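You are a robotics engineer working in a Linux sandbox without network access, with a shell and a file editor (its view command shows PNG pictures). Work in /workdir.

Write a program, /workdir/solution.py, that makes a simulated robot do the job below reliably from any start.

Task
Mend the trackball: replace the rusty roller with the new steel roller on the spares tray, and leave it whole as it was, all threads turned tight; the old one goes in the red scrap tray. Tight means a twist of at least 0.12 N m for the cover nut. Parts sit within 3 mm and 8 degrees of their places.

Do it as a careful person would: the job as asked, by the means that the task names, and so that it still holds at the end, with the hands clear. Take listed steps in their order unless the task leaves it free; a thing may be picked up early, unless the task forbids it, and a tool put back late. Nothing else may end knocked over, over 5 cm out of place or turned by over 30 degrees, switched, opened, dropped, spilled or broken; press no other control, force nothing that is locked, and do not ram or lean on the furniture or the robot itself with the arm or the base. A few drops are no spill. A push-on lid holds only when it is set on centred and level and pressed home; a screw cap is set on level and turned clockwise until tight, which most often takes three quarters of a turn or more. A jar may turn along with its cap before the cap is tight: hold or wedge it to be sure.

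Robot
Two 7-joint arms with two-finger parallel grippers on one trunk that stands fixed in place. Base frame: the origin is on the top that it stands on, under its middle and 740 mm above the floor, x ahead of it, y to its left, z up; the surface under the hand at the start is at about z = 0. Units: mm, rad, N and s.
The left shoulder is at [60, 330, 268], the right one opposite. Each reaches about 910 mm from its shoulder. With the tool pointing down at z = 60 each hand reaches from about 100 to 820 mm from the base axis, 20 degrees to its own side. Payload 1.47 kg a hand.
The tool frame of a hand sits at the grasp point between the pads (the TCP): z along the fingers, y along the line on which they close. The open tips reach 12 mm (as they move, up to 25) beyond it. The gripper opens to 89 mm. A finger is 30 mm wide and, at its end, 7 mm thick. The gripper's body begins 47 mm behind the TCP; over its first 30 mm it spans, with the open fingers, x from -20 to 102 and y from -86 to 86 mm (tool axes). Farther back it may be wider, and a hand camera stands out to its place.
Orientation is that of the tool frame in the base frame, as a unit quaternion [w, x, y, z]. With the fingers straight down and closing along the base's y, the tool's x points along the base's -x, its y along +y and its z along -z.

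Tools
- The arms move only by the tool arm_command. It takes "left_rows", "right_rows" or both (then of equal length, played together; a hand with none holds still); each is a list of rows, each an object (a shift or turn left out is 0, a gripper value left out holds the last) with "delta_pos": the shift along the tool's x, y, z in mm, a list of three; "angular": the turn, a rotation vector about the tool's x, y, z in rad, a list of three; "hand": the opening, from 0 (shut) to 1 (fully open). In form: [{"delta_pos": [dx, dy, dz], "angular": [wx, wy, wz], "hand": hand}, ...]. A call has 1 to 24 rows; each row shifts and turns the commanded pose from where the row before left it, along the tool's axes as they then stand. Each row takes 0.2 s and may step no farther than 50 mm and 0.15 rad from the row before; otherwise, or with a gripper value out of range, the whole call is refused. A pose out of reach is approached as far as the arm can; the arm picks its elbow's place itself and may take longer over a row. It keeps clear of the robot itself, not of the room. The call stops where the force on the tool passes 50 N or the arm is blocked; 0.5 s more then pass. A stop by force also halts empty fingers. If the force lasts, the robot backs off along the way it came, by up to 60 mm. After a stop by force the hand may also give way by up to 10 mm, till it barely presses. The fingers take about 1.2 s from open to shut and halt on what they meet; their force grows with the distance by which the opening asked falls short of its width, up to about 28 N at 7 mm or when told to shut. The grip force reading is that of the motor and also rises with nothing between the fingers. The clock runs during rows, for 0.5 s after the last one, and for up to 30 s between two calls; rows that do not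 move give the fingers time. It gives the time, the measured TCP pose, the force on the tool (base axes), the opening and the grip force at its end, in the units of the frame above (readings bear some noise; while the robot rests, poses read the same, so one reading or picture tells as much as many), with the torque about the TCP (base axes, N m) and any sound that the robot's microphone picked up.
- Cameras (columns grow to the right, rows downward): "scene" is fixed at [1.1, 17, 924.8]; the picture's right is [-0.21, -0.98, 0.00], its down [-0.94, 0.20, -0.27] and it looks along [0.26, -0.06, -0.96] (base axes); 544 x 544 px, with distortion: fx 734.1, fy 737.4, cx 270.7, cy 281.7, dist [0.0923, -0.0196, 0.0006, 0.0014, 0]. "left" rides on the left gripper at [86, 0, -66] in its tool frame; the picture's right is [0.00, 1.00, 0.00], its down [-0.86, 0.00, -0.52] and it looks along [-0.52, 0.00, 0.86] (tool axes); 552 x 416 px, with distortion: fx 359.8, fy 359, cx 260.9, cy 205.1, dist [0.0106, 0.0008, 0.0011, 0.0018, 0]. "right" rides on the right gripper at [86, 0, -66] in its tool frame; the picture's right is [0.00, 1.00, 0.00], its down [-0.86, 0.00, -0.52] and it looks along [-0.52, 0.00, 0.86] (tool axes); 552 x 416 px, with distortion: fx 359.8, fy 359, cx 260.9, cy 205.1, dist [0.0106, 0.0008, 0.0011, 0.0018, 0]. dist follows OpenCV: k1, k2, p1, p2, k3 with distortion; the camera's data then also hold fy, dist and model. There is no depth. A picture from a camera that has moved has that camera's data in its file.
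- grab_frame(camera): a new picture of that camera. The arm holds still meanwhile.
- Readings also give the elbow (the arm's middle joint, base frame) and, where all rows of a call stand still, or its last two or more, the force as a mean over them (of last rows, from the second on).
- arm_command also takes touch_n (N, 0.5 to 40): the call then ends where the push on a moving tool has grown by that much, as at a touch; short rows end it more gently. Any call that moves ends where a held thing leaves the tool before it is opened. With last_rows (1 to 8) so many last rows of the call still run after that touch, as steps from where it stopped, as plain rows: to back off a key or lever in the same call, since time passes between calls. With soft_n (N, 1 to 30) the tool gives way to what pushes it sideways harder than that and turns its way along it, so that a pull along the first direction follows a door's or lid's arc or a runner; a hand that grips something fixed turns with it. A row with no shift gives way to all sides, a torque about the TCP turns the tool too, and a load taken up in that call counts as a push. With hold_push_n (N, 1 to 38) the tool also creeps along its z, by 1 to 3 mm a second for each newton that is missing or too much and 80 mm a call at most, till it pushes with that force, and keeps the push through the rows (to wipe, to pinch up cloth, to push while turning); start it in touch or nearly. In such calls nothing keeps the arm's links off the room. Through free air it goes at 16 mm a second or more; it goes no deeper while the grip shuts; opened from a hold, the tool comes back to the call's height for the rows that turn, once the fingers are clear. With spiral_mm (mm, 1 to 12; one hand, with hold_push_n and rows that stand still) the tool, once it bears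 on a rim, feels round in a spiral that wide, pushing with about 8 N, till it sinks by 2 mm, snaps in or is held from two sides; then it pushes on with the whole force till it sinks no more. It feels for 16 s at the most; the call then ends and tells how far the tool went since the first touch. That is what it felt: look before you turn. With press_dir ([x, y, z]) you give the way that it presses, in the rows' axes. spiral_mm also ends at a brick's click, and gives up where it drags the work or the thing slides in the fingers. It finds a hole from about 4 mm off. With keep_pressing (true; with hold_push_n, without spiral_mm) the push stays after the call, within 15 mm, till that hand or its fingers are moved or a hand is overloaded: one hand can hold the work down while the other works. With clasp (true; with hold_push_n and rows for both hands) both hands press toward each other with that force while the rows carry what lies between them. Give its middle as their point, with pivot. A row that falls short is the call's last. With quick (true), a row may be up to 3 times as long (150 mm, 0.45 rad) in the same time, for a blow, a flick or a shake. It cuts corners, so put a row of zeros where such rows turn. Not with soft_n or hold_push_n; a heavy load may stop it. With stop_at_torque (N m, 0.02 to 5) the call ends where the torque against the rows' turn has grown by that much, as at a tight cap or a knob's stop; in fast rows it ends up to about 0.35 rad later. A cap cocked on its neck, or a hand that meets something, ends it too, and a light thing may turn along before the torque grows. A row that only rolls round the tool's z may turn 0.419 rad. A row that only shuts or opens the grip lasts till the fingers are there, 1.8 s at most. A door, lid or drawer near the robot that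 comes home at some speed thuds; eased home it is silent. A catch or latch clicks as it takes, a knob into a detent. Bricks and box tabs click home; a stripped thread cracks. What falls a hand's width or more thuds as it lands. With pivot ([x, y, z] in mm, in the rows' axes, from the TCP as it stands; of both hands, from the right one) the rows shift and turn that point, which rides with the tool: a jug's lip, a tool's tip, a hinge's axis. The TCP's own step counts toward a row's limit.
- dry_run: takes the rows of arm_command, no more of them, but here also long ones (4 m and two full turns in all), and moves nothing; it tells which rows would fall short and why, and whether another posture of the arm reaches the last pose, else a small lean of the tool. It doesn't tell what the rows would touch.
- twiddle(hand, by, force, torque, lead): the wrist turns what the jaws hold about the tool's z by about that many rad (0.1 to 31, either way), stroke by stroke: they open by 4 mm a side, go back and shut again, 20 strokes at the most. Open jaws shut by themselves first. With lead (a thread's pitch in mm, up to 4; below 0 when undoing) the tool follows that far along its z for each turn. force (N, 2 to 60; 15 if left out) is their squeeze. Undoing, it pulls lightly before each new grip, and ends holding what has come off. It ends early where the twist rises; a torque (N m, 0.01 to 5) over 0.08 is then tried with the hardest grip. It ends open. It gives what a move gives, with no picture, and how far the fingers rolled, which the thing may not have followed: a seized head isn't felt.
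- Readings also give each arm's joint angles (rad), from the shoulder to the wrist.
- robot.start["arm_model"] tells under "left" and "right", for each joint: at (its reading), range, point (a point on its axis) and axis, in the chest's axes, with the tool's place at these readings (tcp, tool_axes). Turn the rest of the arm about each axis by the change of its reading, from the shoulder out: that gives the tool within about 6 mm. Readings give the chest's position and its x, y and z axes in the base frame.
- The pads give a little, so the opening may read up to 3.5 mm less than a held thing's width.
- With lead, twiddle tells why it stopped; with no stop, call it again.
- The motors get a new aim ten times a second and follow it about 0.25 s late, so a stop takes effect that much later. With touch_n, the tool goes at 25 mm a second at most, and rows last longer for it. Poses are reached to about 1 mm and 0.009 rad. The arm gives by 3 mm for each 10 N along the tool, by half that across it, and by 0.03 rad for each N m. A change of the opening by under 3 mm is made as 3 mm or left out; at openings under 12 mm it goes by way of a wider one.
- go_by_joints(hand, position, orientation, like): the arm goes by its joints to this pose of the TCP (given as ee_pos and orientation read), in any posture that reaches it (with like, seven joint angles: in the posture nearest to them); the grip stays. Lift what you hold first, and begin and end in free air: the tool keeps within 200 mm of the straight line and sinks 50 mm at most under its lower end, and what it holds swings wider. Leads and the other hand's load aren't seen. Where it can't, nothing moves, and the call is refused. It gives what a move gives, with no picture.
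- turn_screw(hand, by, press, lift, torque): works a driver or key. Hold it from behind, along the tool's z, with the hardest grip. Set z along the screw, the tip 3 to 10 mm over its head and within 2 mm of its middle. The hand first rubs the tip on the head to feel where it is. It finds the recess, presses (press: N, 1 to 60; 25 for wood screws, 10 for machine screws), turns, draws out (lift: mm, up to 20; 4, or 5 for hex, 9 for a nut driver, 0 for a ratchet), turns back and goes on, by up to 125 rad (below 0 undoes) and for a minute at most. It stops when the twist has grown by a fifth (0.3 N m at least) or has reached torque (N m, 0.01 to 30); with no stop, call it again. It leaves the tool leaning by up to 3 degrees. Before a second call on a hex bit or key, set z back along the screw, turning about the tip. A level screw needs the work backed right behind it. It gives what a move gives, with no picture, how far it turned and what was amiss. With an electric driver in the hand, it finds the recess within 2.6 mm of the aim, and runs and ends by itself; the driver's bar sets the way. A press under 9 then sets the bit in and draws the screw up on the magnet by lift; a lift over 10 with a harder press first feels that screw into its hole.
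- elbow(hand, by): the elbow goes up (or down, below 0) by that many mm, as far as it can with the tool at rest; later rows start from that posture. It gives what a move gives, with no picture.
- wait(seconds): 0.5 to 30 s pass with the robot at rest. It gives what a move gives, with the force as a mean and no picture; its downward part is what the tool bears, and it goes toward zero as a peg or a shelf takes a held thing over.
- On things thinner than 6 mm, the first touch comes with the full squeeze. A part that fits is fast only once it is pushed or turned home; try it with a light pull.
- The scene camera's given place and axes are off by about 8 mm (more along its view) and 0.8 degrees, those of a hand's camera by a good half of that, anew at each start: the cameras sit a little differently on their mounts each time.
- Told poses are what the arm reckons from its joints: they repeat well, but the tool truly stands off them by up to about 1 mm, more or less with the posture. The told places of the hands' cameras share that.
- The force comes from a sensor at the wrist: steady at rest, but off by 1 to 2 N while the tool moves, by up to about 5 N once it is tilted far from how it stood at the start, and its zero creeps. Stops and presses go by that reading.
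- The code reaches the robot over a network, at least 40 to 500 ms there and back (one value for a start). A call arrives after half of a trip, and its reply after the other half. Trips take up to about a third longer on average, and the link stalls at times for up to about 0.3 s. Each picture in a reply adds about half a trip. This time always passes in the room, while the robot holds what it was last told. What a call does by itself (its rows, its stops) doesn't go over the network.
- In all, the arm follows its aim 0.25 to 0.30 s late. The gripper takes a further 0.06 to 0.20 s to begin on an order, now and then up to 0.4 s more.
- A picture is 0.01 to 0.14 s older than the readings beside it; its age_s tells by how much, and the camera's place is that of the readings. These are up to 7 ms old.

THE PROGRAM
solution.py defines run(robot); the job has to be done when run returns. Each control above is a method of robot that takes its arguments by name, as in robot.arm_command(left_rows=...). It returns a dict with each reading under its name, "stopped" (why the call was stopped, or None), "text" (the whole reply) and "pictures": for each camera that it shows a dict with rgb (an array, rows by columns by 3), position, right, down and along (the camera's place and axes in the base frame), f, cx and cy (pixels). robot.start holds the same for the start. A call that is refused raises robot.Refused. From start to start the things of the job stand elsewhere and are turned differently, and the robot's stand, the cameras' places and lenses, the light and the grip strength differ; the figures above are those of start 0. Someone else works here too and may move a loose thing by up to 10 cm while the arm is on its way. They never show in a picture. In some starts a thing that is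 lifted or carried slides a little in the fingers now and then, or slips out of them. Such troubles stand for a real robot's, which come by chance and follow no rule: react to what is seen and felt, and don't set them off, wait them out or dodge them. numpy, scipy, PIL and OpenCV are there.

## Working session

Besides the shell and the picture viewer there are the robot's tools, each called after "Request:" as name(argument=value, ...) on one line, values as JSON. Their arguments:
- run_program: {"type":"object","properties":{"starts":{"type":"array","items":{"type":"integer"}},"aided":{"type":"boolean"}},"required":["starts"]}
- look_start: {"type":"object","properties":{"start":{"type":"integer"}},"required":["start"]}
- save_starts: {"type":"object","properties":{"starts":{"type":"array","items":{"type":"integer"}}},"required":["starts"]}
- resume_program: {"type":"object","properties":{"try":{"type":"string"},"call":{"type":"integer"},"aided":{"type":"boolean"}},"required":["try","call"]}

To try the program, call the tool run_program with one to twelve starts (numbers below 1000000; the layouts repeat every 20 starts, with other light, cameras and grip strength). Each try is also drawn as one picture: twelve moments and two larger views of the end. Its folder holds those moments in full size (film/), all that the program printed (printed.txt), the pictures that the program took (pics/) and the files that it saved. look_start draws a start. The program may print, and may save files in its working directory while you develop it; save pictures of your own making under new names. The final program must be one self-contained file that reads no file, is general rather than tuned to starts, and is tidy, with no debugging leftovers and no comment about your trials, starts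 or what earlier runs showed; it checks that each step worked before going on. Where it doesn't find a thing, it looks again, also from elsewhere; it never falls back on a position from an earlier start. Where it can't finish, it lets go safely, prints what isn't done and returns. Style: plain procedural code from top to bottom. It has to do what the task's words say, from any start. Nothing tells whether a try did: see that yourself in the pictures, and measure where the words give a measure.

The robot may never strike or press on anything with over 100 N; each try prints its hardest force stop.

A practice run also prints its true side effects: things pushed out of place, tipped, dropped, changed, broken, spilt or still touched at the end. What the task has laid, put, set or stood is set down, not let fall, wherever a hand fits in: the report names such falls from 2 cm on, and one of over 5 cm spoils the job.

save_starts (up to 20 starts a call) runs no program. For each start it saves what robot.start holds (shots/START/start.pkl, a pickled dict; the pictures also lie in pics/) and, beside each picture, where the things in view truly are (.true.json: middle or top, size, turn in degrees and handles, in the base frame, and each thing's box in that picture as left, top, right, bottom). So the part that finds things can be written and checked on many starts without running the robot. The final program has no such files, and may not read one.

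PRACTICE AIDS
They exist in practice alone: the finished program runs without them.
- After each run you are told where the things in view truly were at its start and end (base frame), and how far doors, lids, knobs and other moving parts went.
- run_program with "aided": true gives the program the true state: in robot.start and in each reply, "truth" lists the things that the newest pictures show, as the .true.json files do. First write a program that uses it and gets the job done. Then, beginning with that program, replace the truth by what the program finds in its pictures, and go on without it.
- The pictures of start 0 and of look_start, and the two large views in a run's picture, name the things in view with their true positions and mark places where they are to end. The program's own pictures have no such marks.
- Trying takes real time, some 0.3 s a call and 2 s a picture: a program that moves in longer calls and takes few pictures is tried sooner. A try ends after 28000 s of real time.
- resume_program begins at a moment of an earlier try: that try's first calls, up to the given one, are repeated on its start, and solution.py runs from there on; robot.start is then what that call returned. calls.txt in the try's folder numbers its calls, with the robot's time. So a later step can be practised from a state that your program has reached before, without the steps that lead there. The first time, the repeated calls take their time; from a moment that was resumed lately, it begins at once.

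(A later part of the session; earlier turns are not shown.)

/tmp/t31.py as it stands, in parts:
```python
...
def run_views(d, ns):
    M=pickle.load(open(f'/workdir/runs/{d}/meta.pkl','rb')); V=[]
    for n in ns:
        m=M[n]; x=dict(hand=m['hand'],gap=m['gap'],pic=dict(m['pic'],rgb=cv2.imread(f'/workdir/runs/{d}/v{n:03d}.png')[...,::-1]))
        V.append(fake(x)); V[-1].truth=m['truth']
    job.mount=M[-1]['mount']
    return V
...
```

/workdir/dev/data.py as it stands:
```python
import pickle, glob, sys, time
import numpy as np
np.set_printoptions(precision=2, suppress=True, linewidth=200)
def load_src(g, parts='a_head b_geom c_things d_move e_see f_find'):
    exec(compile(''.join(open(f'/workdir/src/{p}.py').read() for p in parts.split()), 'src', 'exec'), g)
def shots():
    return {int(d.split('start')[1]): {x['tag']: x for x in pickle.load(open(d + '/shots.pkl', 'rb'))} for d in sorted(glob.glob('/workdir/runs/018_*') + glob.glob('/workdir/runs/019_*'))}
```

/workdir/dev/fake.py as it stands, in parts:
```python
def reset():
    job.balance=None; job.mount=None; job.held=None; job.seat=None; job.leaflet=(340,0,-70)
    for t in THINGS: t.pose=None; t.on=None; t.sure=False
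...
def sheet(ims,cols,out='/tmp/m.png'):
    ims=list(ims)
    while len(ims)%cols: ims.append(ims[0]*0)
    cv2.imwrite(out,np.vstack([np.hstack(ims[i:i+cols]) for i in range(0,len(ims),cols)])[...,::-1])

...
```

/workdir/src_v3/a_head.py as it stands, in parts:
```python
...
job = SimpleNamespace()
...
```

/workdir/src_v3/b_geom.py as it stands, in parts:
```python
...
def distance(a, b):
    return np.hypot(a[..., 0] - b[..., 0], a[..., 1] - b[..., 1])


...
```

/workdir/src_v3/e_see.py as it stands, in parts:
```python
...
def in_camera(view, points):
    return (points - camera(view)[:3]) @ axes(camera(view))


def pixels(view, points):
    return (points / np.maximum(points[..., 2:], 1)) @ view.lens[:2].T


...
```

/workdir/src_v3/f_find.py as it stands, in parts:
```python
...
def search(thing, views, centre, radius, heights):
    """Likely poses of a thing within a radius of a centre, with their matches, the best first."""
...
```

Request:
run_program(starts=[25,11,18,33], aided=true)

```text
start 25: the program ran to its end; ended at 8 s after 3 calls; force stops 0; side effects: none; picture: runs/030_start25/film.png
truly, at the start (base frame, mm): trackball case middle [314.0, -99.0, 22.0], turned -124.0 degrees; steel roller middle [342.0, -307.0, 15.0], turned 39.0 degrees; ball middle [314.0, -99.0, 41.0], turned -124.0 degrees; trackball cover middle [314.0, -99.0, 46.0], turned -124.0 degrees; cover nut middle [352.0, -43.0, 44.0], turned -124.0 degrees; cover nut middle [275.0, -155.0, 44.0], turned -124.0 degrees; red scrap tray top [373.0, 94.0, 4.0], turned 73.0 degrees; scrap tray middle [373.0, 94.0, 12.0], turned -107.0 degrees; leaflet middle [559.0, -95.0, 133.0], turned -91.0 degrees; spares tray middle [272.0, -339.0, 8.0],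 turned -93.0 degrees
truly, at the end (base frame, mm): trackball case middle [314.0, -99.0, 22.0], turned -124.0 degrees; steel roller middle [342.0, -307.0, 15.0], turned 39.0 degrees; ball middle [314.0, -99.0, 41.0], turned -124.0 degrees; trackball cover middle [314.0, -99.0, 46.0], turned -124.0 degrees; cover nut middle [352.0, -43.0, 44.0], turned -124.0 degrees; cover nut middle [275.0, -155.0, 44.0], turned -124.0 degrees; red scrap tray top [373.0, 94.0, 4.0], turned 73.0 degrees; leaflet middle [559.0, -95.0, 133.0], turned -91.0 degrees; scrap tray middle [373.0, 94.0, 12.0], turned -107.0 degrees; spares tray middle [272.0, -339.0, 8.0], turned -93.0 degrees
[442.4 135.2 245. ] [ 1.23 -0.19 -0.71  2.15 -0.14  1.15 -2.56] None []
[459.8 199.7 429.8] [-0.07 -0.15  0.34  1.61  0.05  1.67 -2.23] None []
[275.4 330.5 508.9] [-0.18 -0.64  0.08  1.75  0.05  2.03 -2.6 ] None []
[276.3 330.6 508.8] [-0.18 -0.64  0.08  1.75  0.05  2.03 -2.6 ] None []

start 11: the program ran to its end; ended at 7 s after 3 calls; force stops 0; side effects: none; picture: runs/030_start11/film.png
truly, at the start (base frame, mm): trackball case middle [191.0, 77.0, 22.0], turned -34.0 degrees; steel roller middle [238.0, -107.0, 8.0], turned -137.0 degrees; ball middle [191.0, 77.0, 41.0], turned -34.0 degrees; trackball cover middle [191.0, 77.0, 46.0], turned -34.0 degrees; cover nut middle [135.0, 115.0, 44.0], turned -34.0 degrees; cover nut middle [247.0, 38.0, 44.0], turned -34.0 degrees; red scrap tray top [373.0, 175.0, 4.0], turned 88.0 degrees; leaflet middle [552.0, -22.0, 133.0], turned -94.0 degrees; scrap tray middle [373.0, 175.0, 12.0], turned -92.0 degrees; spares tray middle [265.0, -284.0, 8.0], turned -94.0 degrees
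truly, at the end (base frame, mm): trackball case middle [191.0, 77.0, 22.0], turned -34.0 degrees; steel roller middle [238.0, -107.0, 8.0], turned -137.0 degrees; ball middle [191.0, 77.0, 41.0], turned -34.0 degrees; trackball cover middle [191.0, 77.0, 46.0], turned -34.0 degrees; cover nut middle [135.0, 115.0, 44.0], turned -34.0 degrees; cover nut middle [247.0, 38.0, 44.0], turned -34.0 degrees; red scrap tray top [373.0, 175.0, 4.0], turned 88.0 degrees; leaflet middle [552.0, -22.0, 133.0], turned -94.0 degrees; spares tray middle [265.0, -284.0, 8.0], turned -94.0 degrees
[397.2 478.5 339.1] [-0.99 -0.42  0.46  2.09  0.18  1.44  2.55] None []
[459.6 199.6 430. ] [-0.19 -0.15  0.45  1.61  0.07  1.67  2.75] None []
[275.5 330.1 509.1] [-0.17 -0.65  0.07  1.75  0.05  2.03  2.41] None []
[276.  329.6 509.1] [-0.17 -0.64  0.07  1.75  0.05  2.03  2.41] None []

start 18: the program ran to its end; ended at 7 s after 3 calls; force stops 0; side effects: none; picture: runs/030_start18/film.png
truly, at the start (base frame, mm): trackball case middle [190.0, -59.0, 22.0], turned -79.0 degrees; steel roller middle [330.0, -195.0, 8.0], turned 53.0 degrees; ball middle [190.0, -59.0, 41.0], turned -79.0 degrees; trackball cover middle [190.0, -59.0, 46.0], turned -79.0 degrees; cover nut middle [177.0, 8.0, 44.0], turned -79.0 degrees; cover nut middle [204.0, -126.0, 44.0], turned -79.0 degrees; red scrap tray top [350.0, 81.0, 4.0], turned 97.0 degrees; leaflet middle [569.0, -148.0, 133.0], turned -88.0 degrees; spares tray middle [277.0, -348.0, 8.0], turned -54.0 degrees; scrap tray middle [350.0, 81.0, 12.0], turned -83.0 degrees
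truly, at the end (base frame, mm): trackball case middle [190.0, -59.0, 22.0], turned -79.0 degrees; steel roller middle [330.0, -195.0, 8.0], turned 53.0 degrees; ball middle [190.0, -59.0, 41.0], turned -79.0 degrees; trackball cover middle [190.0, -59.0, 46.0], turned -79.0 degrees; cover nut middle [177.0, 8.0, 44.0], turned -79.0 degrees; cover nut middle [204.0, -126.0, 44.0], turned -79.0 degrees; red scrap tray top [350.0, 81.0, 4.0], turned 97.0 degrees; leaflet middle [569.0, -148.0, 133.0], turned -88.0 degrees; scrap tray middle [350.0, 81.0, 12.0], turned -83.0 degrees; spares tray middle [277.0, -348.0, 8.0], turned -54.0 degrees
[368.1 133.7 345.3] [ 0.69 -0.38 -0.1   2.08 -0.04  1.44 -2.54] None []
[460.4 199.6 429.8] [-0.08 -0.15  0.35  1.61  0.05  1.67 -2.23] None []
[276.5 329.5 509.3] [-0.18 -0.64  0.08  1.75  0.05  2.03 -2.59] None []
[276.5 329.7 509.2] [-0.18 -0.64  0.08  1.75  0.05  2.03 -2.59] None []

start 33: the program ran to its end; ended at 8 s after 3 calls; force stops 0; side effects: none; picture: runs/030_start33/film.png
truly, at the start (base frame, mm): trackball case middle [213.0, -139.0, 22.0], turned -71.0 degrees; steel roller middle [53.0, -205.0, 8.0], turned -135.0 degrees; ball middle [213.0, -139.0, 41.0], turned -71.0 degrees; trackball cover middle [213.0, -139.0, 46.0], turned -71.0 degrees; cover nut middle [191.0, -75.0, 44.0], turned -71.0 degrees; cover nut middle [235.0, -204.0, 44.0], turned -71.0 degrees; red scrap tray top [259.0, 112.0, 4.0], turned 95.0 degrees; leaflet middle [456.0, -132.0, 133.0], turned -93.0 degrees; spares tray middle [192.0, -361.0, 8.0], turned -89.0 degrees; scrap tray middle [259.0, 112.0, 12.0], turned -85.0 degrees
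truly, at the end (base frame, mm): trackball case middle [213.0, -139.0, 22.0], turned -71.0 degrees; steel roller middle [53.0, -205.0, 8.0], turned -135.0 degrees; ball middle [213.0, -139.0, 41.0], turned -71.0 degrees; trackball cover middle [213.0, -139.0, 46.0], turned -71.0 degrees; cover nut middle [191.0, -75.0, 44.0], turned -71.0 degrees; cover nut middle [235.0, -204.0, 44.0], turned -71.0 degrees; red scrap tray top [259.0, 112.0, 4.0], turned 95.0 degrees; leaflet middle [456.0, -132.0, 133.0], turned -93.0 degrees; scrap tray middle [259.0, 112.0, 12.0], turned -85.0 degrees
[462.2 -15.9 302.8] [ 0.54  0.18  0.19  1.61 -0.04  1.36 -2.41] None []
[460.2 200.2 430. ] [-0.07 -0.15  0.34  1.61  0.05  1.67 -2.23] None []
[276.9 329.9 509. ] [-0.18 -0.64  0.08  1.75  0.05  2.04 -2.59] None []
[276.8 330.  509. ] [-0.18 -0.64  0.08  1.75  0.05  2.04 -2.59] None []
```

```bash
cd /workdir; cat dev/world.py; cat /tmp/t31.py | head -40; grep -c "slipped out" runs/*/log.txt | grep -v ':0'; grep -h -E "examine nut" runs/026_*/log.txt | grep -E "tilt (1[0-9][0-9])" | cut -c1-220 | head -30
```

```text
import sys; sys.path.insert(0,'/workdir/dev')
from data import *
load_src(globals(),'a_head b_geom c_things d_move e_see f_find g_handle h_task')
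exec(open('/workdir/dev/fake.py').read())
D=shots(); LAY=pickle.load(open('dev/layouts.pkl','rb')); CAL=pickle.load(open('dev/cal.pkl','rb'))
def trs(s,n): return [pose(t['centre'],t['yaw']) for t in LAY[s%20] if t['name']==n]
def set_hand(h,g=29):
    qx,qy,qz,qw=Rotation.from_matrix(axes(h)*FLIP).as_quat()
    job.now={'right_orientation':[qw,qx,qy,qz],'right_ee_pos':h[:3],'right_finger_gap':g,'right_joint angles':[0]*6+[np.radians(wrap(bearing(h)-h[3]))]}
def world(s):
    S=D[s]; reset(); V=[fake(S[t]) for t in ('s0','s1','s2')]; job.mount=CAL[s][0]; chart(V)
    c=trs(s,'trackball case')[0]; c[2]=0
    for t in THINGS: t.sure=True; t.misses=0
    CASE.pose=c; COVER.pose=c.copy(); BALL.pose=compose(c,BALL_SEAT); CASE.on=COVER; BALL.on=CASE
    for n,st in zip(NUTS,STUDS): n.pose=compose(c,st); n.stud=st; n.undone=0; n.on=CASE
    TRAY.pose=trs(s,'scrap tray')[0]*[1,1,0,1,0,0]; NEW.pose=trs(s,'steel roller')[0]; OLD.sure=False
    job.slid=np.zeros(2); set_hand(pose(300,-100,150))
def px(p): return np.int32([(338-p[1])/2,(558-p[0])/2])
def box(im,p,half,col): cv2.polylines(im,[np.array([px(q) for q in placed(p,np.array([[1,1,0],[1,-1,0],[-1,-1,0],[-1,1,0]])*[*half,0])])],True,col,1)
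exec(open('/workdir/dev/world.py').read())
def run_views(d, ns):
    M=pickle.load(open(f'/workdir/runs/{d}/meta.pkl','rb')); V=[]
    for n in ns:
        m=M[n]; x=dict(hand=m['hand'],gap=m['gap'],pic=dict(m['pic'],rgb=cv2.imread(f'/workdir/runs/{d}/v{n:03d}.png')[...,::-1]))
        V.append(fake(x)); V[-1].truth=m['truth']
    job.mount=M[-1]['mount']
    return V
if __name__=='__main__':
    world(33); job.mount=None; run_views('021_start13',[0]); job.leaflet=(364,.05,-130)
    nut=NUTS[0]; NUTS[1].sure=False
    ims=[]
    for ns in ((63,64),(71,72),(80,81),(88,89)):
        V=run_views('021_start13',ns)
        print([t for t in V[0].truth if t['name']=='cover nut' and t['tilt']>10])
        for o in each_form(nut):
            t=time.time(); r=search(nut,V,pose(265,-49,6),25,nut.rest+np.arange(0,46,5)); print(nut.fallen,[(p,round(float(w),2)) for p,w in r[:3]],time.time()-t)
        ims+= [draw(v,nut.shape,r[0][0],scale=4)[500:900,900:1300] for v in V]
    sheet(ims,4)
    V=run_views('021_start13',(60,61,62)); t=time.time(); print(guesses(nut,V),time.time()-t)
    world(39); job.mount=None; V=run_views('021_start19',(0,1,2)); NEW.pose=None; print(guesses(NEW,V))
runs/023_start17/log.txt:1
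 351.4    examine nut v20 True [367.8  18.7   6. ] -> [367.9  20.2   5.1  -0.    0.    0. ]  ERR [ 0.9  1.2 -0.9] yaw 0.0 tilt 180 ['0.59 0.59', '0.47 0.46']
 376.9    examine nut v23 True [367.   20.    5.1] -> [367.9  20.1   5.   -0.    0.   -0. ]  ERR [ 0.9  1.1 -1. ] yaw 0.0 tilt 180 ['0.58 0.58', '0.48 0.46']
 402.4    examine nut v26 True [367.   19.9   5. ] -> [367.9  20.1   5.   -0.    0.    0. ]  ERR [ 0.9  1.1 -1. ] yaw 0.0 tilt 180 ['0.58 0.58', '0.47 0.45']
 427.8    examine nut v29 True [366.8  19.9   5. ] -> [368.1  19.7   4.6  -0.    0.   -0. ]  ERR [ 1.1  0.7 -1.4] yaw 0.0 tilt 180 ['0.60 0.60', '0.48 0.47']
 453.0    examine nut v32 True [367.4  19.9   4.6] -> [368.   20.    4.7  -0.    0.   -0. ]  ERR [ 1.   1.  -1.3] yaw 0.0 tilt 180 ['0.60 0.59', '0.48 0.45']
 478.7    examine nut v35 True [367.2  19.9   4.7] -> [367.9  20.1   4.9  -0.   -0.   -0. ]  ERR [ 0.9  1.1 -1.1] yaw 0.0 tilt 180 ['0.61 0.61', '0.46 0.43']
 973.5      examine nut v75 True [367.1  20.    4.9] -> [367.7  20.2   4.3  -0.   -0.    0. ]  ERR [ 0.7  1.2 -1.7] yaw 0.0 tilt 180 ['0.62 0.61', '0.49 0.49']
 999.6      examine nut v78 True [367.1  19.9   4.3] -> [367.6  20.    3.9  -0.   -0.   -0. ]  ERR [ 0.6  1.  -2.1] yaw 0.0 tilt 180 ['0.64 0.63', '0.50 0.48']
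1026.0      examine nut v81 True [367.4  20.1   3.9] -> [367.8  20.    4.2  -0.    0.    0. ]  ERR [ 0.8  1.  -1.8] yaw 0.0 tilt 180 ['0.62 0.60', '0.50 0.46']
1052.4      examine nut v84 True [367.5  19.9   4.2] -> [368.   19.9   5.   -0.   -0.    0. ]  ERR [ 1.   0.9 -1. ] yaw 0.0 tilt 180 ['0.61 0.61', '0.46 0.45']
1078.3      examine nut v87 True [366.9  20.1   5. ] -> [368.   19.9   4.3  -0.    0.    0. ]  ERR [ 1.   0.9 -1.7] yaw 0.0 tilt 180 ['0.59 0.59', '0.46 0.43']
1104.7      examine nut v90 True [367.7  20.1   4.3] -> [367.8  19.7   4.9  -0.   -0.   -0. ]  ERR [ 0.8  0.7 -1.1] yaw 0.0 tilt 180 ['0.59 0.58', '0.43 0.43']
```

```bash
cd /workdir/runs; ls | sed 's/_.*//' | uniq -c | tr '\n' ' '; echo; grep -H -i -E "slip" */printed.txt | cut -c1-200; grep -H "leaves\|left the\|slid\|thud" */log.txt | cut -c1-260 | head -30
```

```text
      1 002       1 003       1 004       1 005       1 006       4 007       8 008       1 009       1 010       1 011       1 012       1 013       1 014       4 015       1 016       6 017      10 018      10 019       3 020      10 021       1 022      12 023       4 024       6 025      12 026       1 027      12 028       2 029       4 030 
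023_start17/printed.txt:repark: the nut slipped out
021_start12/log.txt: 637.7    CALL 380 stopped in row 5 (right hand): the held thing left the tool; the commanded pose is now the measured one [] False [350.8   1.4  93.4   0.7  -0.1  -0.2] [0.3, -0.1, 0.0] 22.0
021_start12/log.txt:1163.3  > slide_back (call 727)
021_start13/log.txt: 312.6      CALL 211 stopped in row 7 (right hand): the held thing left the tool; the commanded pose is now the measured one [] False [ 201.3 -102.5  104.3   16.4    0.     0. ] [-0.3, 0.1, 0.0] 5.6
021_start13/log.txt: 686.1      CALL 484 stopped in row 9 (right hand): the held thing left the tool; the commanded pose is now the measured one [] False [ 306.1 -105.5  104.2  -58.2    0.1   -0.1] [0.5, 0.7, -0.2] 0.0
021_start15/log.txt:  97.6    > slide [12. 12.] (call 45)
021_start15/log.txt: 138.2    > slide [ 6. 12.] (call 69)
021_start15/log.txt: 306.9    > slide [ 6. 12.] (call 161)
021_start15/log.txt: 890.2    > slide [ 6. 12.] (call 471)
021_start15/log.txt: 969.7    > slide [ 6. 12.] (call 516)
021_start15/log.txt:1178.6    > slide [ 0. 12.] (call 636)
021_start15/log.txt:1480.5  > slide_back (call 813)
021_start15/log.txt:1480.5    > slide [ -4.3 -18.1] (call 813)
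021_start17/log.txt:  89.6    > slide [12. 36.] (call 44)
021_start17/log.txt: 125.2    > slide [18. 30.] (call 65)
021_start17/log.txt: 160.0    > slide [18. 24.] (call 86)
021_start17/log.txt: 195.4    > slide [12. 24.] (call 107)
021_start17/log.txt: 230.3    > slide [ 6. 18.] (call 128)
021_start17/log.txt: 266.0    > slide [ 6. 18.] (call 149)
021_start8/log.txt:  79.4    > slide [18. 24.] (call 44)
021_start8/log.txt: 109.3    > slide [18. 24.] (call 65)
021_start8/log.txt: 138.7    > slide [12. 24.] (call 86)
021_start8/log.txt: 168.9    > slide [12. 24.] (call 107)
021_start8/log.txt: 197.9    > slide [ 6. 24.] (call 128)
021_start8/log.txt: 227.5    > slide [ 6. 24.] (call 149)
023_start11/log.txt: 495.9    CALL 303 stopped in row 7 (right hand): the held thing left the tool; the commanded pose is now the measured one [] False [ 276.8 -142.4   58.   -54.3    1.3    0.1] [0.1, 0.5, -0.2] 0.0
023_start11/log.txt: 832.3    CALL 485 stopped in row 5 (right hand): the held thing left the tool; the commanded pose is now the measured one [] False [ 280.8 -138.9   61.9  105.2    0.4   -0.3] [-0.7, -0.1, -1.2] 0.0
023_start11/log.txt:1110.9    CALL 641 stopped in row 19 (right hand): the held thing left the tool; the commanded pose is now the measured one [] False [ 290.4 -144.3   62.2  -62.1  -18.3   -0. ] [0.4, -0.2, -0.3] 0.0
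023_start16/log.txt:1353.7    CALL 788 stopped in row 6 (right hand): the held thing left the tool; the commanded pose is now the measured one [] False [361.5 -14.3  61.7  -6.3   1.9  -0.2] [-0.3, 0.4, 0.1] 0.0
023_start16/log.txt:1944.8    CALL 1199 stopped in row 6 (right hand): the held thing left the tool; the commanded pose is now the measured one [] False [210.1  70.6  59.3  31.9   0.4  -0.2] [-0.6, 0.4, -0.4] 26.5
023_start16/log.txt:1983.2    CALL 1224 stopped in row 6 (right hand): the held thing left the tool; the commanded pose is now the measured one [] False [210.   71.   60.   31.2   0.2  -0.8] [-0.7, 0.9, 0.1] 43.2
```

```bash
cd /workdir/runs; for d in 026_*; do echo "== $d"; sed -n '/DROPPED/,$p' $d/log.txt | grep -E "DROPPED|examine nut|sight nut|take nut|FAILED|> put_aside|sink left [1-9]" | head -14 | cut -c1-210; done 2>&1 | head -170
```

```text
== 026_start0
 316.1  DROPPED 0
 324.2    examine nut v15 False [ 350.1 -109.8    6. ] -> [ 350.1 -109.8    6.     0.     0.     0. ] fallen ERR [11.1 50.2  0. ] yaw 1.0 tilt 0 ['0.39 0.39', '0.23 0.15']
 351.4    examine nut v20 True [367.8  18.7   6. ] -> [367.9  20.2   5.1  -0.    0.    0. ]  ERR [ 0.9  1.2 -0.9] yaw 0.0 tilt 180 ['0.59 0.59', '0.47 0.46']
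 362.8  sight nut v21 True 0.59 [367.   20.    5.1  -0.    0.    0. ] ERR [ 0.   1.  -0.9] yaw 0.0 tilt 180
 366.2  sink left 22.2 xy [ 1.1 -0.2] [367.   20.   27.4 180.    0.    0. ] [0.5, 0.1, 2.3]
 376.9    examine nut v23 True [367.   20.    5.1] -> [367.9  20.1   5.   -0.    0.   -0. ]  ERR [ 0.9  1.1 -1. ] yaw 0.0 tilt 180 ['0.58 0.58', '0.48 0.46']
 388.5  sight nut v24 True 0.57 [367.   19.9   5.   -0.    0.   -0. ] ERR [ 0.   0.9 -1. ] yaw 0.0 tilt 180
 391.8  sink left 22.6 xy [0.3 0.4] [367.   19.9  27.3 180.    0.    0. ] [0.4, 0.3, 0.5]
 402.4    examine nut v26 True [367.   19.9   5. ] -> [367.9  20.1   5.   -0.    0.    0. ]  ERR [ 0.9  1.1 -1. ] yaw 0.0 tilt 180 ['0.58 0.58', '0.47 0.45']
 413.8  sight nut v27 True 0.61 [366.8  19.9   5.   -0.    0.    0. ] ERR [-0.2  0.9 -1. ] yaw 0.0 tilt 180
 417.0  sink left 22.3 xy [0.6 0.3] [366.8  19.9  27.3 180.    0.    0. ] [0.2, 0.1, 1.9]
 427.8    examine nut v29 True [366.8  19.9   5. ] -> [368.1  19.7   4.6  -0.    0.   -0. ]  ERR [ 1.1  0.7 -1.4] yaw 0.0 tilt 180 ['0.60 0.60', '0.48 0.47']
 439.0  sight nut v30 True 0.60 [367.4  19.9   4.6  -0.    0.    0. ] ERR [ 0.4  0.9 -1.4] yaw 0.0 tilt 180
 442.4  sink left 22.6 xy [0.3 0.6] [367.4  19.9  26.9 180.    0.    0. ] [0.2, 0.0, 0.9]
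== 026_start10
 366.9  DROPPED 0
 377.1    examine nut v15 True [399.9 -90.    6. ] -> [395.8 -55.6   9.8 330.8  -0.2  -0. ] fallen ERR [-0.2 -0.6  0.8] yaw 89.8 tilt 90 ['0.36 0.23', '0.50 0.24']
 384.5  sight nut v16 True 0.39 [396.3 -55.3   9.8 326.8  -0.2  -0. ] ERR [ 0.3 -0.3  0.8] yaw 85.8 tilt 90
 392.9  take nut gap 18.5 force 28.4 [-10.3   0.5 -19.6  -0.1  15.2  -0.2]
 392.9  > put_aside (call 219)
 417.8    examine nut v18 True [399.6 -90.9   9. ] -> [399.6 -91.9  10.1 401.4  10.3  -0. ] fallen ERR [-1.4 -0.9  1.1] yaw -89.6 tilt 90 ['0.39 0.25', '0.43 0.43']
 426.4  sight nut v19 True 0.35 [399.6 -91.8  10.1 398.3  10.3  -0. ] ERR [-1.4 -0.8  1.1] yaw 87.3 tilt 90
 435.0  take nut gap 18.5 force 28.2 [ -9.9  -0.1 -20.6   0.3  25.2  -0.1]
 435.0  > put_aside (call 241)
 444.7    sink left 1.5 xy [1.1 0.5] [400.2 -89.9  31.8  39.6 -25.2   0.3] [-0.4, 0.9, -0.6]
 458.0    examine nut v21 True [401.1 -89.5   9. ] -> [402.6 -88.1  10.1  40.1  10.1  -0. ] fallen ERR [-1.4 -1.1  1.1] yaw -89.9 tilt 90 ['0.40 0.25', '0.45 0.44']
 466.5  sight nut v22 True 0.36 [402.5 -88.1  10.1  36.9  10.1  -0. ] ERR [-1.5 -1.1  1.1] yaw 86.9 tilt 90
 474.7  take nut gap 18.5 force 27.4 [ -9.9  -0.  -19.1   0.2  25.2  -0.1]
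 474.7  > put_aside (call 263)
== 026_start12
 400.3  DROPPED 0
 411.6    examine nut v15 False [ 340. -130.    6.] -> [ 340. -130.    6.    0.    0.    0.] fallen ERR [-72. -50.   0.] yaw 58.0 tilt 0 ['0.05 0.04', '0.18 0.16']
 440.1    examine nut v20 True [412.1 -79.4   6. ] -> [412.4 -79.2   7.8   0.    0.    0. ]  ERR [0.4 0.8 1.8] yaw 0.0 tilt 0 ['0.72 0.72', '0.54 0.54']
 453.5  sight nut v21 True 0.66 [411.  -79.2   7.8   0.    0.   -0. ] ERR [-1.   0.8  1.8] yaw 0.0 tilt 0
 461.5  take nut gap 19.6 force 27.9 [ -0.5   0.  -22.1  -0.   -0.2   0.2]
 461.5  > put_aside (call 266)
 470.9    sink left 1.6 xy [0.4 0.3] [ 379.4 -120.1   28.1  179.8    0.2   -0.2] [0.2, -0.1, 0.4]
 485.2  sight nut v22 True 0.68 [ 381.7 -119.6    6.   179.8   -0.    -0. ] ERR [0.7 0.4 0. ] yaw 0.0 tilt 0
 493.2  take nut gap 18.4 force 28.5 [  0.2   0.  -22.4  -0.   -0.3   0. ]
 502.9  DROPPED 1
 515.0    examine nut v24 True [ 319.9 -110.1    6. ] -> [337.  -86.7   6.3  -0.   -0.    0. ]  ERR [0.  0.3 0.3] yaw 0.0 tilt 0 ['0.69 0.69', '0.54 0.53']
 521.8  sight nut v25 True 0.76 [337.7 -87.    6.3  -0.    0.   -0. ] ERR [0.7 0.  0.3] yaw 0.0 tilt 0
 530.0  take nut gap 18.4 force 28.1 [  0.6   0.  -22.3   0.   -0.2  -0.3]
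 530.0  > put_aside (call 303)
== 026_start13
 313.9  DROPPED 0
 323.2    examine nut v15 True [309.9 -69.4   6. ] -> [282.6 -94.9  32.3 382.1  26.2  -0. ] fallen ERR [ -73.4 -124.9   23.3] yaw 26.1 tilt 90 ['0.07 0.05', '0.31 0.30']
 329.4  sight nut v16 True 0.35 [283.7 -96.1  32.  375.6  26.2  -0. ] ERR [ -72.3 -126.1   23. ] yaw 19.6 tilt 90
 346.6    examine nut v18 False [283.7 -96.1  32. ] -> [283.7 -96.1  32.  375.6  26.2  -0. ] fallen ERR [ -72.3 -126.1   23. ] yaw 19.6 tilt 90 ['0.05 0.00', '0.24 0.23']
 373.6    examine nut v23 True [359.6  29.    9. ] -> [357.6  29.7   9.3 447.4  -1.8  -0. ] fallen ERR [ 1.6 -0.3  0.3] yaw -88.6 tilt 90 ['0.17 0.17', '0.38 0.38']
 384.0  DRILL FAILED
 402.0    > put_aside (call 273)
 567.6    > put_aside (call 471)
 735.7      sight nut v63 True 0.76 [ 290.7 -250.     6.   125.5    0.    -0. ] ERR [-0.3  0.   0. ] yaw 0.0 tilt 0
 742.4      take nut gap 18.3 force 24.8 [  0.2   0.  -22.4   0.    0.2   0.3]
== 026_start14
 420.0  DROPPED 0
 430.9    examine nut v18 False [340.  -69.8   6. ] -> [340.  -69.8   6.    0.    0.    0. ] fallen ERR [ -53.  -111.8   -3. ] yaw -36.0 tilt 90 ['0.10 0.06', '0.19 0.14']
 451.3    examine nut v21 False [ 41.5 263.    9. ] -> [340.  -69.8   6.    0.    0.    0. ] fallen ERR [ -53.  -111.8   -3. ] yaw -36.0 tilt 90 ['0.20 0.19', '0.23 0.22']
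 461.6    examine nut v23 True [393.1  40.8   9. ] -> [392.2  41.6   9.7 125.1  -1.8  -0. ] fallen ERR [-0.8 -0.4  0.7] yaw 89.1 tilt 90 ['0.17 0.17', '0.31 0.27']
 471.4  sight nut v24 False 0.22 [392.8  41.6   9.7 166.2  -1.8  -0. ] ERR [-0.2 -0.4  0.7] yaw -49.8 tilt 90
 480.6    examine nut v26 False [392.2  41.6   9.7] -> [392.2  41.6   9.7 125.1  -1.8  -0. ] fallen ERR [-0.8 -0.4  0.7] yaw 89.1 tilt 90 ['0.16 0.13', '0.26 0.23']
 500.5    examine nut v29 False [ 39.5 263.1   9. ] -> [392.2  41.6   9.7 125.1  -1.8  -0. ] fallen ERR [-0.8 -0.4  0.7] yaw 89.1 tilt 90 ['0.27 0.25', '0.24 0.20']
 510.5    examine nut v31 True [392.8  40.6   9. ] -> [391.7  41.8   9.9 126.2  -3.5   0. ] fallen ERR [-1.3 -0.2  0.9] yaw -89.8 tilt 90 ['0.18 0.16', '0.33 0.22']
 519.8  sight nut v32 False 0.22 [392.9  42.    9.8 165.4  -3.5   0. ] ERR [-0.1 -0.   0.8] yaw -50.6 tilt 90
 528.6    examine nut v34 True [391.7  41.8   9.9] -> [391.7  41.7   9.8 126.4  -3.4  -0. ] fallen ERR [-1.3 -0.3  0.8] yaw -89.6 tilt 90 ['0.20 0.17', '0.32 0.24']
 538.1  sight nut v35 False 0.21 [392.7  42.    9.8 165.8  -3.4   0. ] ERR [-0.3  0.   0.8] yaw -50.2 tilt 90
 548.1    examine nut v37 False [391.7  41.7   9.8] -> [391.7  41.7   9.8 126.4  -3.4  -0. ] fallen ERR [-1.3 -0.3  0.8] yaw -89.6 tilt 90 ['0.18 0.18', '0.28 0.28']
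 568.0    examine nut v40 False [ 40.6 262.2   9. ] -> [391.7  41.7   9.8 126.4  -3.4  -0. ] fallen ERR [-1.3 -0.3  0.8] yaw -89.6 tilt 90 ['0.25 0.22', '0.23 0.22']
 577.9    examine nut v42 False [392.8  40.5   9. ] -> [391.7  41.7   9.8 126.4  -3.4  -0. ] fallen ERR [-1.3 -0.3  0.8] yaw -89.6 tilt 90 ['0.16 0.16', '0.25 0.19']
== 026_start15
 433.0  DROPPED 0
 445.4    examine nut v18 True [360.  -50.1   6. ] -> [325.6 -38.   58.3 222.3 -38.5   0. ] fallen ERR [-109.4   -2.    48.3] yaw 38.3 tilt 90 ['0.09 0.09', '0.35 0.32']
 454.2  sight nut v19 False 0.11 [327.  -37.8  57.4 252.4 -38.5   0. ] ERR [-108.    -1.8   47.4] yaw 68.4 tilt 90
 465.3    examine nut v21 True [325.6 -38.   58.3] -> [307.3 -46.4  35.3 583.6 -25.5  -0. ] fallen ERR [-127.7  -10.4   25.3] yaw 39.6 tilt 90 ['0.08 0.06', '0.34 0.34']
 473.8  sight nut v22 False 0.22 [310.9 -42.4  32.7 586.1 -25.5  -0. ] ERR [-124.1   -6.4   22.7] yaw 42.1 tilt 90
 485.0    examine nut v24 True [307.3 -46.4  35.3] -> [308.5 -47.2  41.  762.4  19.9   0. ] fallen ERR [-126.5  -11.2   31. ] yaw 38.4 tilt 90 ['0.04 0.03', '0.31 0.29']
 493.3  sight nut v25 False 0.07 [312.  -45.2  39.5 768.5  19.9  -0. ] ERR [-123.    -9.2   29.5] yaw 44.5 tilt 90
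 505.9    examine nut v27 True [308.5 -47.2  41. ] -> [310.4 -51.5  32.6 945.3 -22.    0. ] fallen ERR [-124.6  -15.5   22.6] yaw 41.3 tilt 90 ['0.04 0.02', '0.32 0.32']
 514.6  sight nut v28 False 0.18 [314.1 -48.3  30.6 940.4 -22.    0. ] ERR [-120.9  -12.3   20.6] yaw 36.4 tilt 90
 525.5    examine nut v30 True [310.4 -51.5  32.6] -> [293.7 -28.5  46.9 941.5 -20.1   0. ] fallen ERR [-141.3    7.5   36.9] yaw 37.5 tilt 90 ['0.04 0.02', '0.30 0.30']
 534.1  sight nut v31 False 0.02 [293.3 -32.6  48.  977.7 -20.1   0. ] ERR [-141.7    3.4   38. ] yaw 73.7 tilt 90
 546.0    examine nut v33 True [293.7 -28.5  46.9] -> [ 313.1  -51.     7.9 1126.6   19.8    0. ] fallen ERR [-121.9  -15.    -2.1] yaw 42.6 tilt 90 ['0.03 0.03', '0.32 0.32']
 554.0  sight nut v34 False 0.18 [ 317.3  -50.8    6.8 1089.3   19.8    0. ] ERR [-117.7  -14.8   -3.2] yaw 5.3 tilt 90
 566.2    examine nut v36 True [313.1 -51.    7.9] -> [ 300.6  -31.2   47.7 1301.2  -23.7    0. ] fallen ERR [-134.4    4.8   37.7] yaw 37.2 tilt 90 ['0.06 0.04', '0.36 0.35']
== 026_start16
 336.9  DROPPED 0
 347.9    examine nut v15 False [380.4 -39.8   6. ] -> [380.4 -39.8   6.    0.    0.    0. ] fallen  ['0.09 0.04', '0.29 0.27']
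 374.2    examine nut v20 False [ 205.2 -461.     9. ] -> [380.4 -39.8   6.    0.    0.    0. ] fallen  ['0.28 0.12', '0.23 0.15']
 389.8    examine nut v22 True [361.4 162.7   9. ] -> [368.5 148.6  20.8 209.4   2.2  -0. ] fallen  ['0.06 0.04', '0.30 0.26']
 396.2  sight nut v23 False 0.12 [367.  149.3  20.7 219.1   2.2  -0. ] 
 407.6    examine nut v25 True [368.5 148.6  20.8] -> [370.2 146.3   3.5 208.7   2.1   0. ] fallen  ['0.05 0.02', '0.35 0.26']
 413.8  sight nut v26 False 0.05 [371.3 145.7   3.5 234.1   2.1   0. ] 
 425.2    examine nut v28 False [370.2 146.3   3.5] -> [370.2 146.3   3.5 208.7   2.1   0. ] fallen  ['0.10 0.03', '0.27 0.21']
 444.7    examine nut v31 False [ 44.  262.9   9. ] -> [370.2 146.3   3.5 208.7   2.1   0. ] fallen  ['0.20 0.11', '0.28 0.26']
 453.1    examine nut v33 False [ 205.3 -461.     9. ] -> [370.2 146.3   3.5 208.7   2.1   0. ] fallen  ['0.28 0.12', '0.15 0.15']
 465.3    examine nut v35 False [ 255.4 -412.8    9. ] -> [370.2 146.3   3.5 208.7   2.1   0. ] fallen  ['0.31 0.13', '0.24 0.24']
 480.5    examine nut v37 False [361.3 162.6   9. ] -> [370.2 146.3   3.5 208.7   2.1   0. ] fallen  ['0.07 0.03', '0.27 0.25']
 529.4    examine nut v44 False [524.7 106.3   6. ] -> [370.2 146.3   3.5 208.7   2.1   0. ] fallen  ['0.25 0.21', '0.24 0.19']
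 543.2    examine nut v46 False [ 253.4 -413.1    9. ] -> [370.2 146.3   3.5 208.7   2.1   0. ] fallen  ['0.31 0.14', '0.24 0.22']
== 026_start18
 313.6  DROPPED 0
 323.6    examine nut v15 False [339.3 -70.6   6. ] -> [339.3 -70.6   6.    0.    0.    0. ] fallen  ['0.02 0.02', '0.19 0.19']
 348.9    examine nut v20 True [431.5 -21.3   6. ] -> [432.3 -21.1   5.2  -0.   -0.    0. ]   ['0.65 0.64', '0.59 0.59']
 360.2  sight nut v21 True 0.61 [431.  -20.4   5.2  -0.   -0.    0. ] 
 367.2  take nut gap 20.0 force 28.2 [  0.2   0.  -21.6   0.    0.3   0.2]
 367.2  > put_aside (call 238)
 382.9  sight nut v22 True 0.62 [399.6 -59.2   6.  150.2  -0.   -0. ] ERR [-1.4  0.8 -0. ] yaw 0.0 tilt 180
 389.8  take nut gap 20.0 force 27.2 [ -0.    0.  -22.5   0.    0.3   0.1]
 398.8  DROPPED 1
 409.8    examine nut v24 False [339.9 -70.    6. ] -> [339.9 -70.    6.    0.    0.    0. ] fallen ERR [ 38.9 -37.    0. ] yaw -27.0 tilt 0 ['0.33 0.33', '0.23 0.20']
 438.6    examine nut v29 True [301.  -32.4   6. ] -> [301.3 -32.6   5.7  -0.   -0.   -0. ]  ERR [ 0.3  0.4 -0.3] yaw 0.0 tilt 0 ['0.77 0.77', '0.55 0.51']
 444.9  sight nut v30 True 0.70 [301.4 -32.5   5.7  -0.   -0.   -0. ] ERR [ 0.4  0.5 -0.3] yaw 0.0 tilt 0
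 452.0  take nut gap 20.0 force 28.7 [ -0.    0.  -22.7   0.   -0.1  -0.3]
 452.0  > put_aside (call 292)
== 026_start3
 391.5  DROPPED 0
 403.2    examine nut v15 False [370.1  19.6   6. ] -> [370.1  19.6   6.    0.    0.    0. ] fallen ERR [  6.1 -68.4   0. ] yaw -86.0 tilt 0 ['0.05 0.04', '0.27 0.19']
 434.2    examine nut v20 True [363.3  88.9   6. ] -> [362.6  88.7   5.5   0.    0.    0. ]  ERR [-1.4  0.7 -0.5] yaw 0.0 tilt 0 ['0.76 0.76', '0.56 0.56']
 444.0  sight nut v21 True 0.78 [362.5  88.5   5.5   0.    0.    0. ] ERR [-1.5  0.5 -0.5] yaw 0.0 tilt 0
 452.4  take nut gap 19.8 force 20.8 [  0.5   0.  -22.7   0.    0.4   0. ]
 452.4  > put_aside (call 247)
 470.6  sight nut v22 True 0.80 [370.   30.5   6.  120.4  -0.    0. ] ERR [-1.   0.5 -0. ] yaw 0.0 tilt 0
 479.1  take nut gap 19.8 force 21.1 [ -0.3   0.  -22.6  -0.    0.3  -0. ]
 486.3  DROPPED 1
 498.4    examine nut v24 False [370.   20.2   6. ] -> [370.   20.2   6.    0.    0.    0. ] fallen ERR [ 17.  -73.8  -3. ] yaw 56.0 tilt 90 ['0.05 0.04', '0.25 0.22']
 529.7    examine nut v29 True [352.4  96.4   9. ] -> [351.3  93.7  11.  389.    9.9   0. ] fallen ERR [-1.7 -0.3  2. ] yaw 85.0 tilt 90 ['0.16 0.13', '0.32 0.26']
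 537.4  sight nut v30 True 0.25 [351.4  93.9  11.  379.8   9.9   0. ] ERR [-1.6 -0.1  2. ] yaw 75.8 tilt 90
 543.6  sink left 13.2 xy [-0.1  0.4] [355.2  95.3  32.8  19.8 -15.    0. ] [-0.6, -0.2, 0.1]
 556.3    examine nut v32 True [351.4  93.9  11. ] -> [350.9  94.6   9.9 575.  -13.3  -0. ] fallen ERR [-2.1  0.6  0.9] yaw -89.0 tilt 90 ['0.20 0.16', '0.40 0.30']
== 026_start4
 410.0  DROPPED 0
 423.2    examine nut v15 False [390.1  30.1   6. ] -> [390.1  30.1   6.    0.    0.    0. ] fallen ERR [-70.9 -80.9  -3. ] yaw 84.0 tilt 90 ['0.11 0.06', '0.21 0.18']
 447.8    examine nut v18 False [ 34.3 266.5   9. ] -> [390.1  30.1   6.    0.    0.    0. ] fallen ERR [-70.9 -80.9  -3. ] yaw 84.0 tilt 90 ['0.29 0.26', '0.25 0.23']
 462.4    examine nut v20 True [462.5 109.8   9. ] -> [462.1 109.9  13.9   8.5   9.3   0. ] fallen ERR [ 1.1 -1.1  4.9] yaw -87.5 tilt 90 ['0.27 0.27', '0.30 0.30']
 480.7  DRILL FAILED
 508.3    > put_aside (call 259)
 701.6    sink left 8.1 xy [-0.1 -0.1] [193.7 -21.7  43.6  90.3  -2.1   0.2] [0.1, -0.7, -0.4]
 771.3    sink left 1.0 xy [ 0.3 -0.1] [171.  -20.8  57.1  90.7  -0.2  -0. ] [0.2, -0.2, -1.0]
 855.9      sight nut v54 True 0.85 [ 210.8 -139.9    6.  -159.9    0.    -0. ] ERR [-0.2 -0.9 -0. ] yaw 0.0 tilt 0
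 864.8      take nut gap 19.6 force 27.8 [  0.6   0.  -22.7   0.   -0.2  -0.5]
== 026_start5
 359.8  DROPPED 0
 370.7    examine nut v15 False [409.9  -9.7   6. ] -> [409.9  -9.7   6.    0.    0.    0. ] fallen ERR [-46.1 -88.7  -3. ] yaw -5.0 tilt 90 ['0.05 0.04', '0.24 0.21']
 391.6    examine nut v18 False [ 38.2 265.3   9. ] -> [409.9  -9.7   6.    0.    0.    0. ] fallen ERR [-46.1 -88.7  -3. ] yaw -5.0 tilt 90 ['0.32 0.28', '0.28 0.25']
 404.2    examine nut v20 True [459.3  79.1   9. ] -> [456.5  78.3   8.6 455.7   2.6  -0. ] fallen ERR [ 0.5 -0.7 -0.4] yaw -89.3 tilt 90 ['0.17 0.16', '0.42 0.27']
 419.1  DRILL FAILED
 444.7    > put_aside (call 257)
 595.0    > put_aside (call 347)
 605.2      sink left 1.6 xy [-0.3  0.1] [ 369.6 -345.4   27.3   37.2  -19.4   -0.1] [-0.8, 0.9, 0.2]
 696.6    sink left 1.3 xy [ 0.1 -0.2] [313.2 -99.2  57.3  55.3   0.1  -0.1] [-0.2, -0.1, -0.3]
 771.1      sight nut v55 True 0.71 [ 389.4 -179.7    6.   174.2    0.     0. ] ERR [ 0.4  0.3 -0. ] yaw 0.0 tilt 0
 779.1      take nut gap 19.7 force 28.2 [ -0.3   0.  -22.8  -0.   -0.2   0.4]
== 026_start9
 357.9  DROPPED 0
 368.4    examine nut v15 False [ 390.1 -160.1    6. ] -> [ 390.1 -160.1    6.     0.     0.     0. ] fallen ERR [-52.9 -95.1   0. ] yaw -9.0 tilt 0 ['0.03 0.03', '0.07 0.03']
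 396.4    examine nut v20 True [442.7 -65.6   6. ] -> [443.2 -64.8   7.6   0.   -0.    0. ]  ERR [0.2 0.2 1.6] yaw 0.0 tilt 0 ['0.69 0.69', '0.54 0.51']
 409.1  sight nut v21 True 0.70 [441.5 -65.4   7.6   0.   -0.   -0. ] ERR [-1.5 -0.4  1.6] yaw 0.0 tilt 0
 416.9  take nut gap 18.5 force 22.8 [ -0.1   0.  -22.6   0.   -0.1  -0.1]
 416.9  > put_aside (call 240)
 426.3    sink left 1.4 xy [0.2 0.5] [ 409.8 -110.    28.6 -180.     0.1    0.1] [0.9, -0.3, 0.2]
 440.6  sight nut v22 True 0.69 [ 412.  -109.8    6.  -180.     0.     0. ] ERR [ 0.  -0.8 -0. ] yaw 0.0 tilt 0
 448.6  take nut gap 19.7 force 22.9 [  0.5   0.  -22.   -0.   -0.2   0.1]
 457.5  DROPPED 1
 468.6    examine nut v24 True [ 389.6 -160.2    6. ] -> [ 435.4 -147.2    4.8   -0.     0.    -0. ]   ['0.62 0.62', '0.52 0.48']
 480.3  sight nut v25 True 0.62 [ 435.  -147.2    4.8   -0.     0.    -0. ] 
 488.0  take nut gap 18.5 force 23.0 [ -0.5   0.  -22.9   0.    0.3   0.4]
 488.0  > put_aside (call 278)
```

```bash
cd /workdir; cat dev/fake.py dev/data.py; cat > /tmp/nuts.py <<'E'
src=open('/tmp/t31.py').read().split("if __name__")[0]
exec(src)
import re,glob,os
# collect examine-nut pairs from the drill runs and plain runs
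cases=[]
for d in sorted(glob.glob('/workdir/runs/02[1368]_*')):
    n=os.path.basename(d)
    if not os.path.exists(d+'/meta.pkl'): continue
    M=pickle.load(open(d+'/meta.pkl','rb'))
    for l in open(d+'/log.txt'):
        m=re.search(r'examine nut v(\d+) (True|False) \[(.*?)\]',l)
        if m:
            v=int(m[1]);g=np.array(m[3].split(),float)
            T=[t for k in (v-1,v) for t in (M[k]['truth'] or []) if t['name']=='cover nut' and 'centre' in t and distance(np.array(t['centre']),g)<32]
            cases.append((n,v,g,T[0] if T else None))
pickle.dump(cases,open('/tmp/nutcases.pkl','wb'))
from collections import Counter
print(Counter((None if c[3] is None else round(c[3]['tilt']/30)*30) for c in cases))
E
python /tmp/nuts.py
```

```text
def reset():
    job.balance=None; job.mount=None; job.held=None; job.seat=None; job.leaflet=(340,0,-70)
    for t in THINGS: t.pose=None; t.on=None; t.sure=False
def fake(x):
    class R:
        def grab_frame(self, camera): return dict(pictures=dict(right=x['pic']))
    job.robot=R()
    if 'hand' in x: h, g = x['hand'], x['gap']
    else: h, g = pose_of(x['pose'][0], x['pose'][1]*FLIP), x['r']['right_finger_gap'] if x.get('r') else 89
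    qx,qy,qz,qw=Rotation.from_matrix(axes(h)*FLIP).as_quat()
    job.now={'right_orientation':[qw,qx,qy,qz],'right_ee_pos':h[:3],'right_finger_gap':g,'right_joint angles':[0]*7}
    return look()
def truth(x,name,k=0):
    t=[t for t in x['truth'] if t['name']==name][k]
    return pose(t['centre'],t['yaw'])
def draw(view,shape,p,img=None,scale=2,col=(255,255,0)):
    if img is None: img=cv2.resize(np.uint8(np.clip(view.rgb[...,:3],0,255)),None,fx=scale,fy=scale,interpolation=cv2.INTER_CUBIC)
    turn=axes(p).T@axes(camera(view))
    pl=in_camera(view,p[:3])+shape[:,:3]@turn
    o=np.cross(pl,shape[:,3:6]@turn); o/=np.linalg.norm(o,axis=-1,keepdims=True)
    away=np.linalg.norm(pl,axis=-1,keepdims=True)
    u=pixels(view,pl+o*shape[:,12:]*(1+(shape[:,12:]/away)**2/2))[(pl*(shape[:,6:9]@turn)).sum(-1)<=0]
    for a in u:
        if np.abs(a).max()<5000: cv2.circle(img,tuple(np.int32(((a+0.5)*scale-0.5)*16).tolist()),18,col,-1,cv2.LINE_AA,4)
    return img
def sheet(ims,cols,out='/tmp/m.png'):
    ims=list(ims)
    while len(ims)%cols: ims.append(ims[0]*0)
    cv2.imwrite(out,np.vstack([np.hstack(ims[i:i+cols]) for i in range(0,len(ims),cols)])[...,::-1])

def calib(views, start):
    seen=[]
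    for v in views:
        p,q=settle(COVER,[v],start,[8,8,6,4,1,1]); p,q=settle(COVER,[v],p,[1,1,1,.5,.5,.5])
        u=pixels(v,in_camera(v,placed(p,DOTS)))
        ok=sample(v.clear,u[None])[0]>0.99
        if q>0.6 and ok.sum()>=3: seen.append((v,u,ok))
    m0=job.mount.copy()
    def res(x):
        job.mount=x[:6]
        return np.concatenate([(pixels(v,in_camera(v,placed(pose(x[6:9],x[9]),DOTS)))-u)[ok].ravel() for v,u,ok in seen]+[[x[8]],(x[:6]-m0)*[.03,.03,.03,.3,.3,.3]])
    f=least_squares(res,np.r_[job.mount,start[:4]],loss='soft_l1',f_scale=0.5)
    job.mount=f.x[:6]
    return pose(f.x[6:]), np.sqrt((f.fun**2).mean())
def old(name):
    return pickle.load(open('/workdir/runs/'+name+'.pkl','rb'))
def ortho(v,frame,z,xr=(-100,100),yr=(-75,75),k=4):
    X,Y=np.meshgrid(np.arange(xr[0],xr[1],1/k),np.arange(yr[1],yr[0],-1/k))
    P=placed(frame,np.stack([X,Y,0*X+z],-1).reshape(-1,3)).reshape(X.shape+(3,))
    return np.uint8(np.clip(sample(v.rgb,pixels(v,in_camera(v,P)))[...,:3],0,255))
import pickle, glob, sys, time
import numpy as np
np.set_printoptions(precision=2, suppress=True, linewidth=200)
def load_src(g, parts='a_head b_geom c_things d_move e_see f_find'):
    exec(compile(''.join(open(f'/workdir/src/{p}.py').read() for p in parts.split()), 'src', 'exec'), g)
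def shots():
    return {int(d.split('start')[1]): {x['tag']: x for x in pickle.load(open(d + '/shots.pkl', 'rb'))} for d in sorted(glob.glob('/workdir/runs/018_*') + glob.glob('/workdir/runs/019_*'))}
Counter({0: 284, None: 177, 90: 89, 180: 44, 30: 1})
```

```bash
cd /workdir; cat > /tmp/nuts2.py <<'E'
exec(open('/tmp/t31.py').read().split("if __name__")[0])
cases=pickle.load(open('/tmp/nutcases.pkl','rb'))
def uniq(cs):
    out=[]
    for c in cs:
        key=(c[0],)+tuple(np.round((np.array(c[3]['centre']) if c[3] else c[2])[:2]/8))
        if key not in [k for k,_ in out]: out.append((key,c))
    return [c for _,c in out]
def load(c):
    reset(); run_views(c[0],[0]); job.leaflet=(900,0,0)
    return run_views(c[0],(c[1]-1,c[1]))
def crop(v,p,img=None,r=34,k=4):
    u=np.int32(pixels(v,in_camera(v,np.array(p,float)[None,:3]))[0])
    if img is None: img=cv2.resize(np.uint8(np.clip(v.rgb[...,:3],0,255)),None,fx=k,fy=k,interpolation=cv2.INTER_CUBIC)
    img=np.pad(img,((400,400),(400,400),(0,0)))
    u=np.clip(u,-50,[600,460])*k+400
    return img[u[1]-r*k:u[1]+r*k,u[0]-r*k:u[0]+r*k]
side=uniq([c for c in cases if c[3] and 60<c[3]['tilt']<120]); head=uniq([c for c in cases if c[3] and c[3]['tilt']>150])
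stand=uniq([c for c in cases if c[3] and c[3]['tilt']<20]); none=uniq([c for c in cases if not c[3]])
if __name__=='__main__':
    print(len(side),len(head),len(stand),len(none))
    ims=[]
    for c in side[:9]+head[:3]+stand[:2]:
        V=load(c); ims+=[crop(v,c[3]['centre']) for v in V]
    sheet(ims,7)
E
python /tmp/nuts2.py
```

```text
17 19 63 86
```

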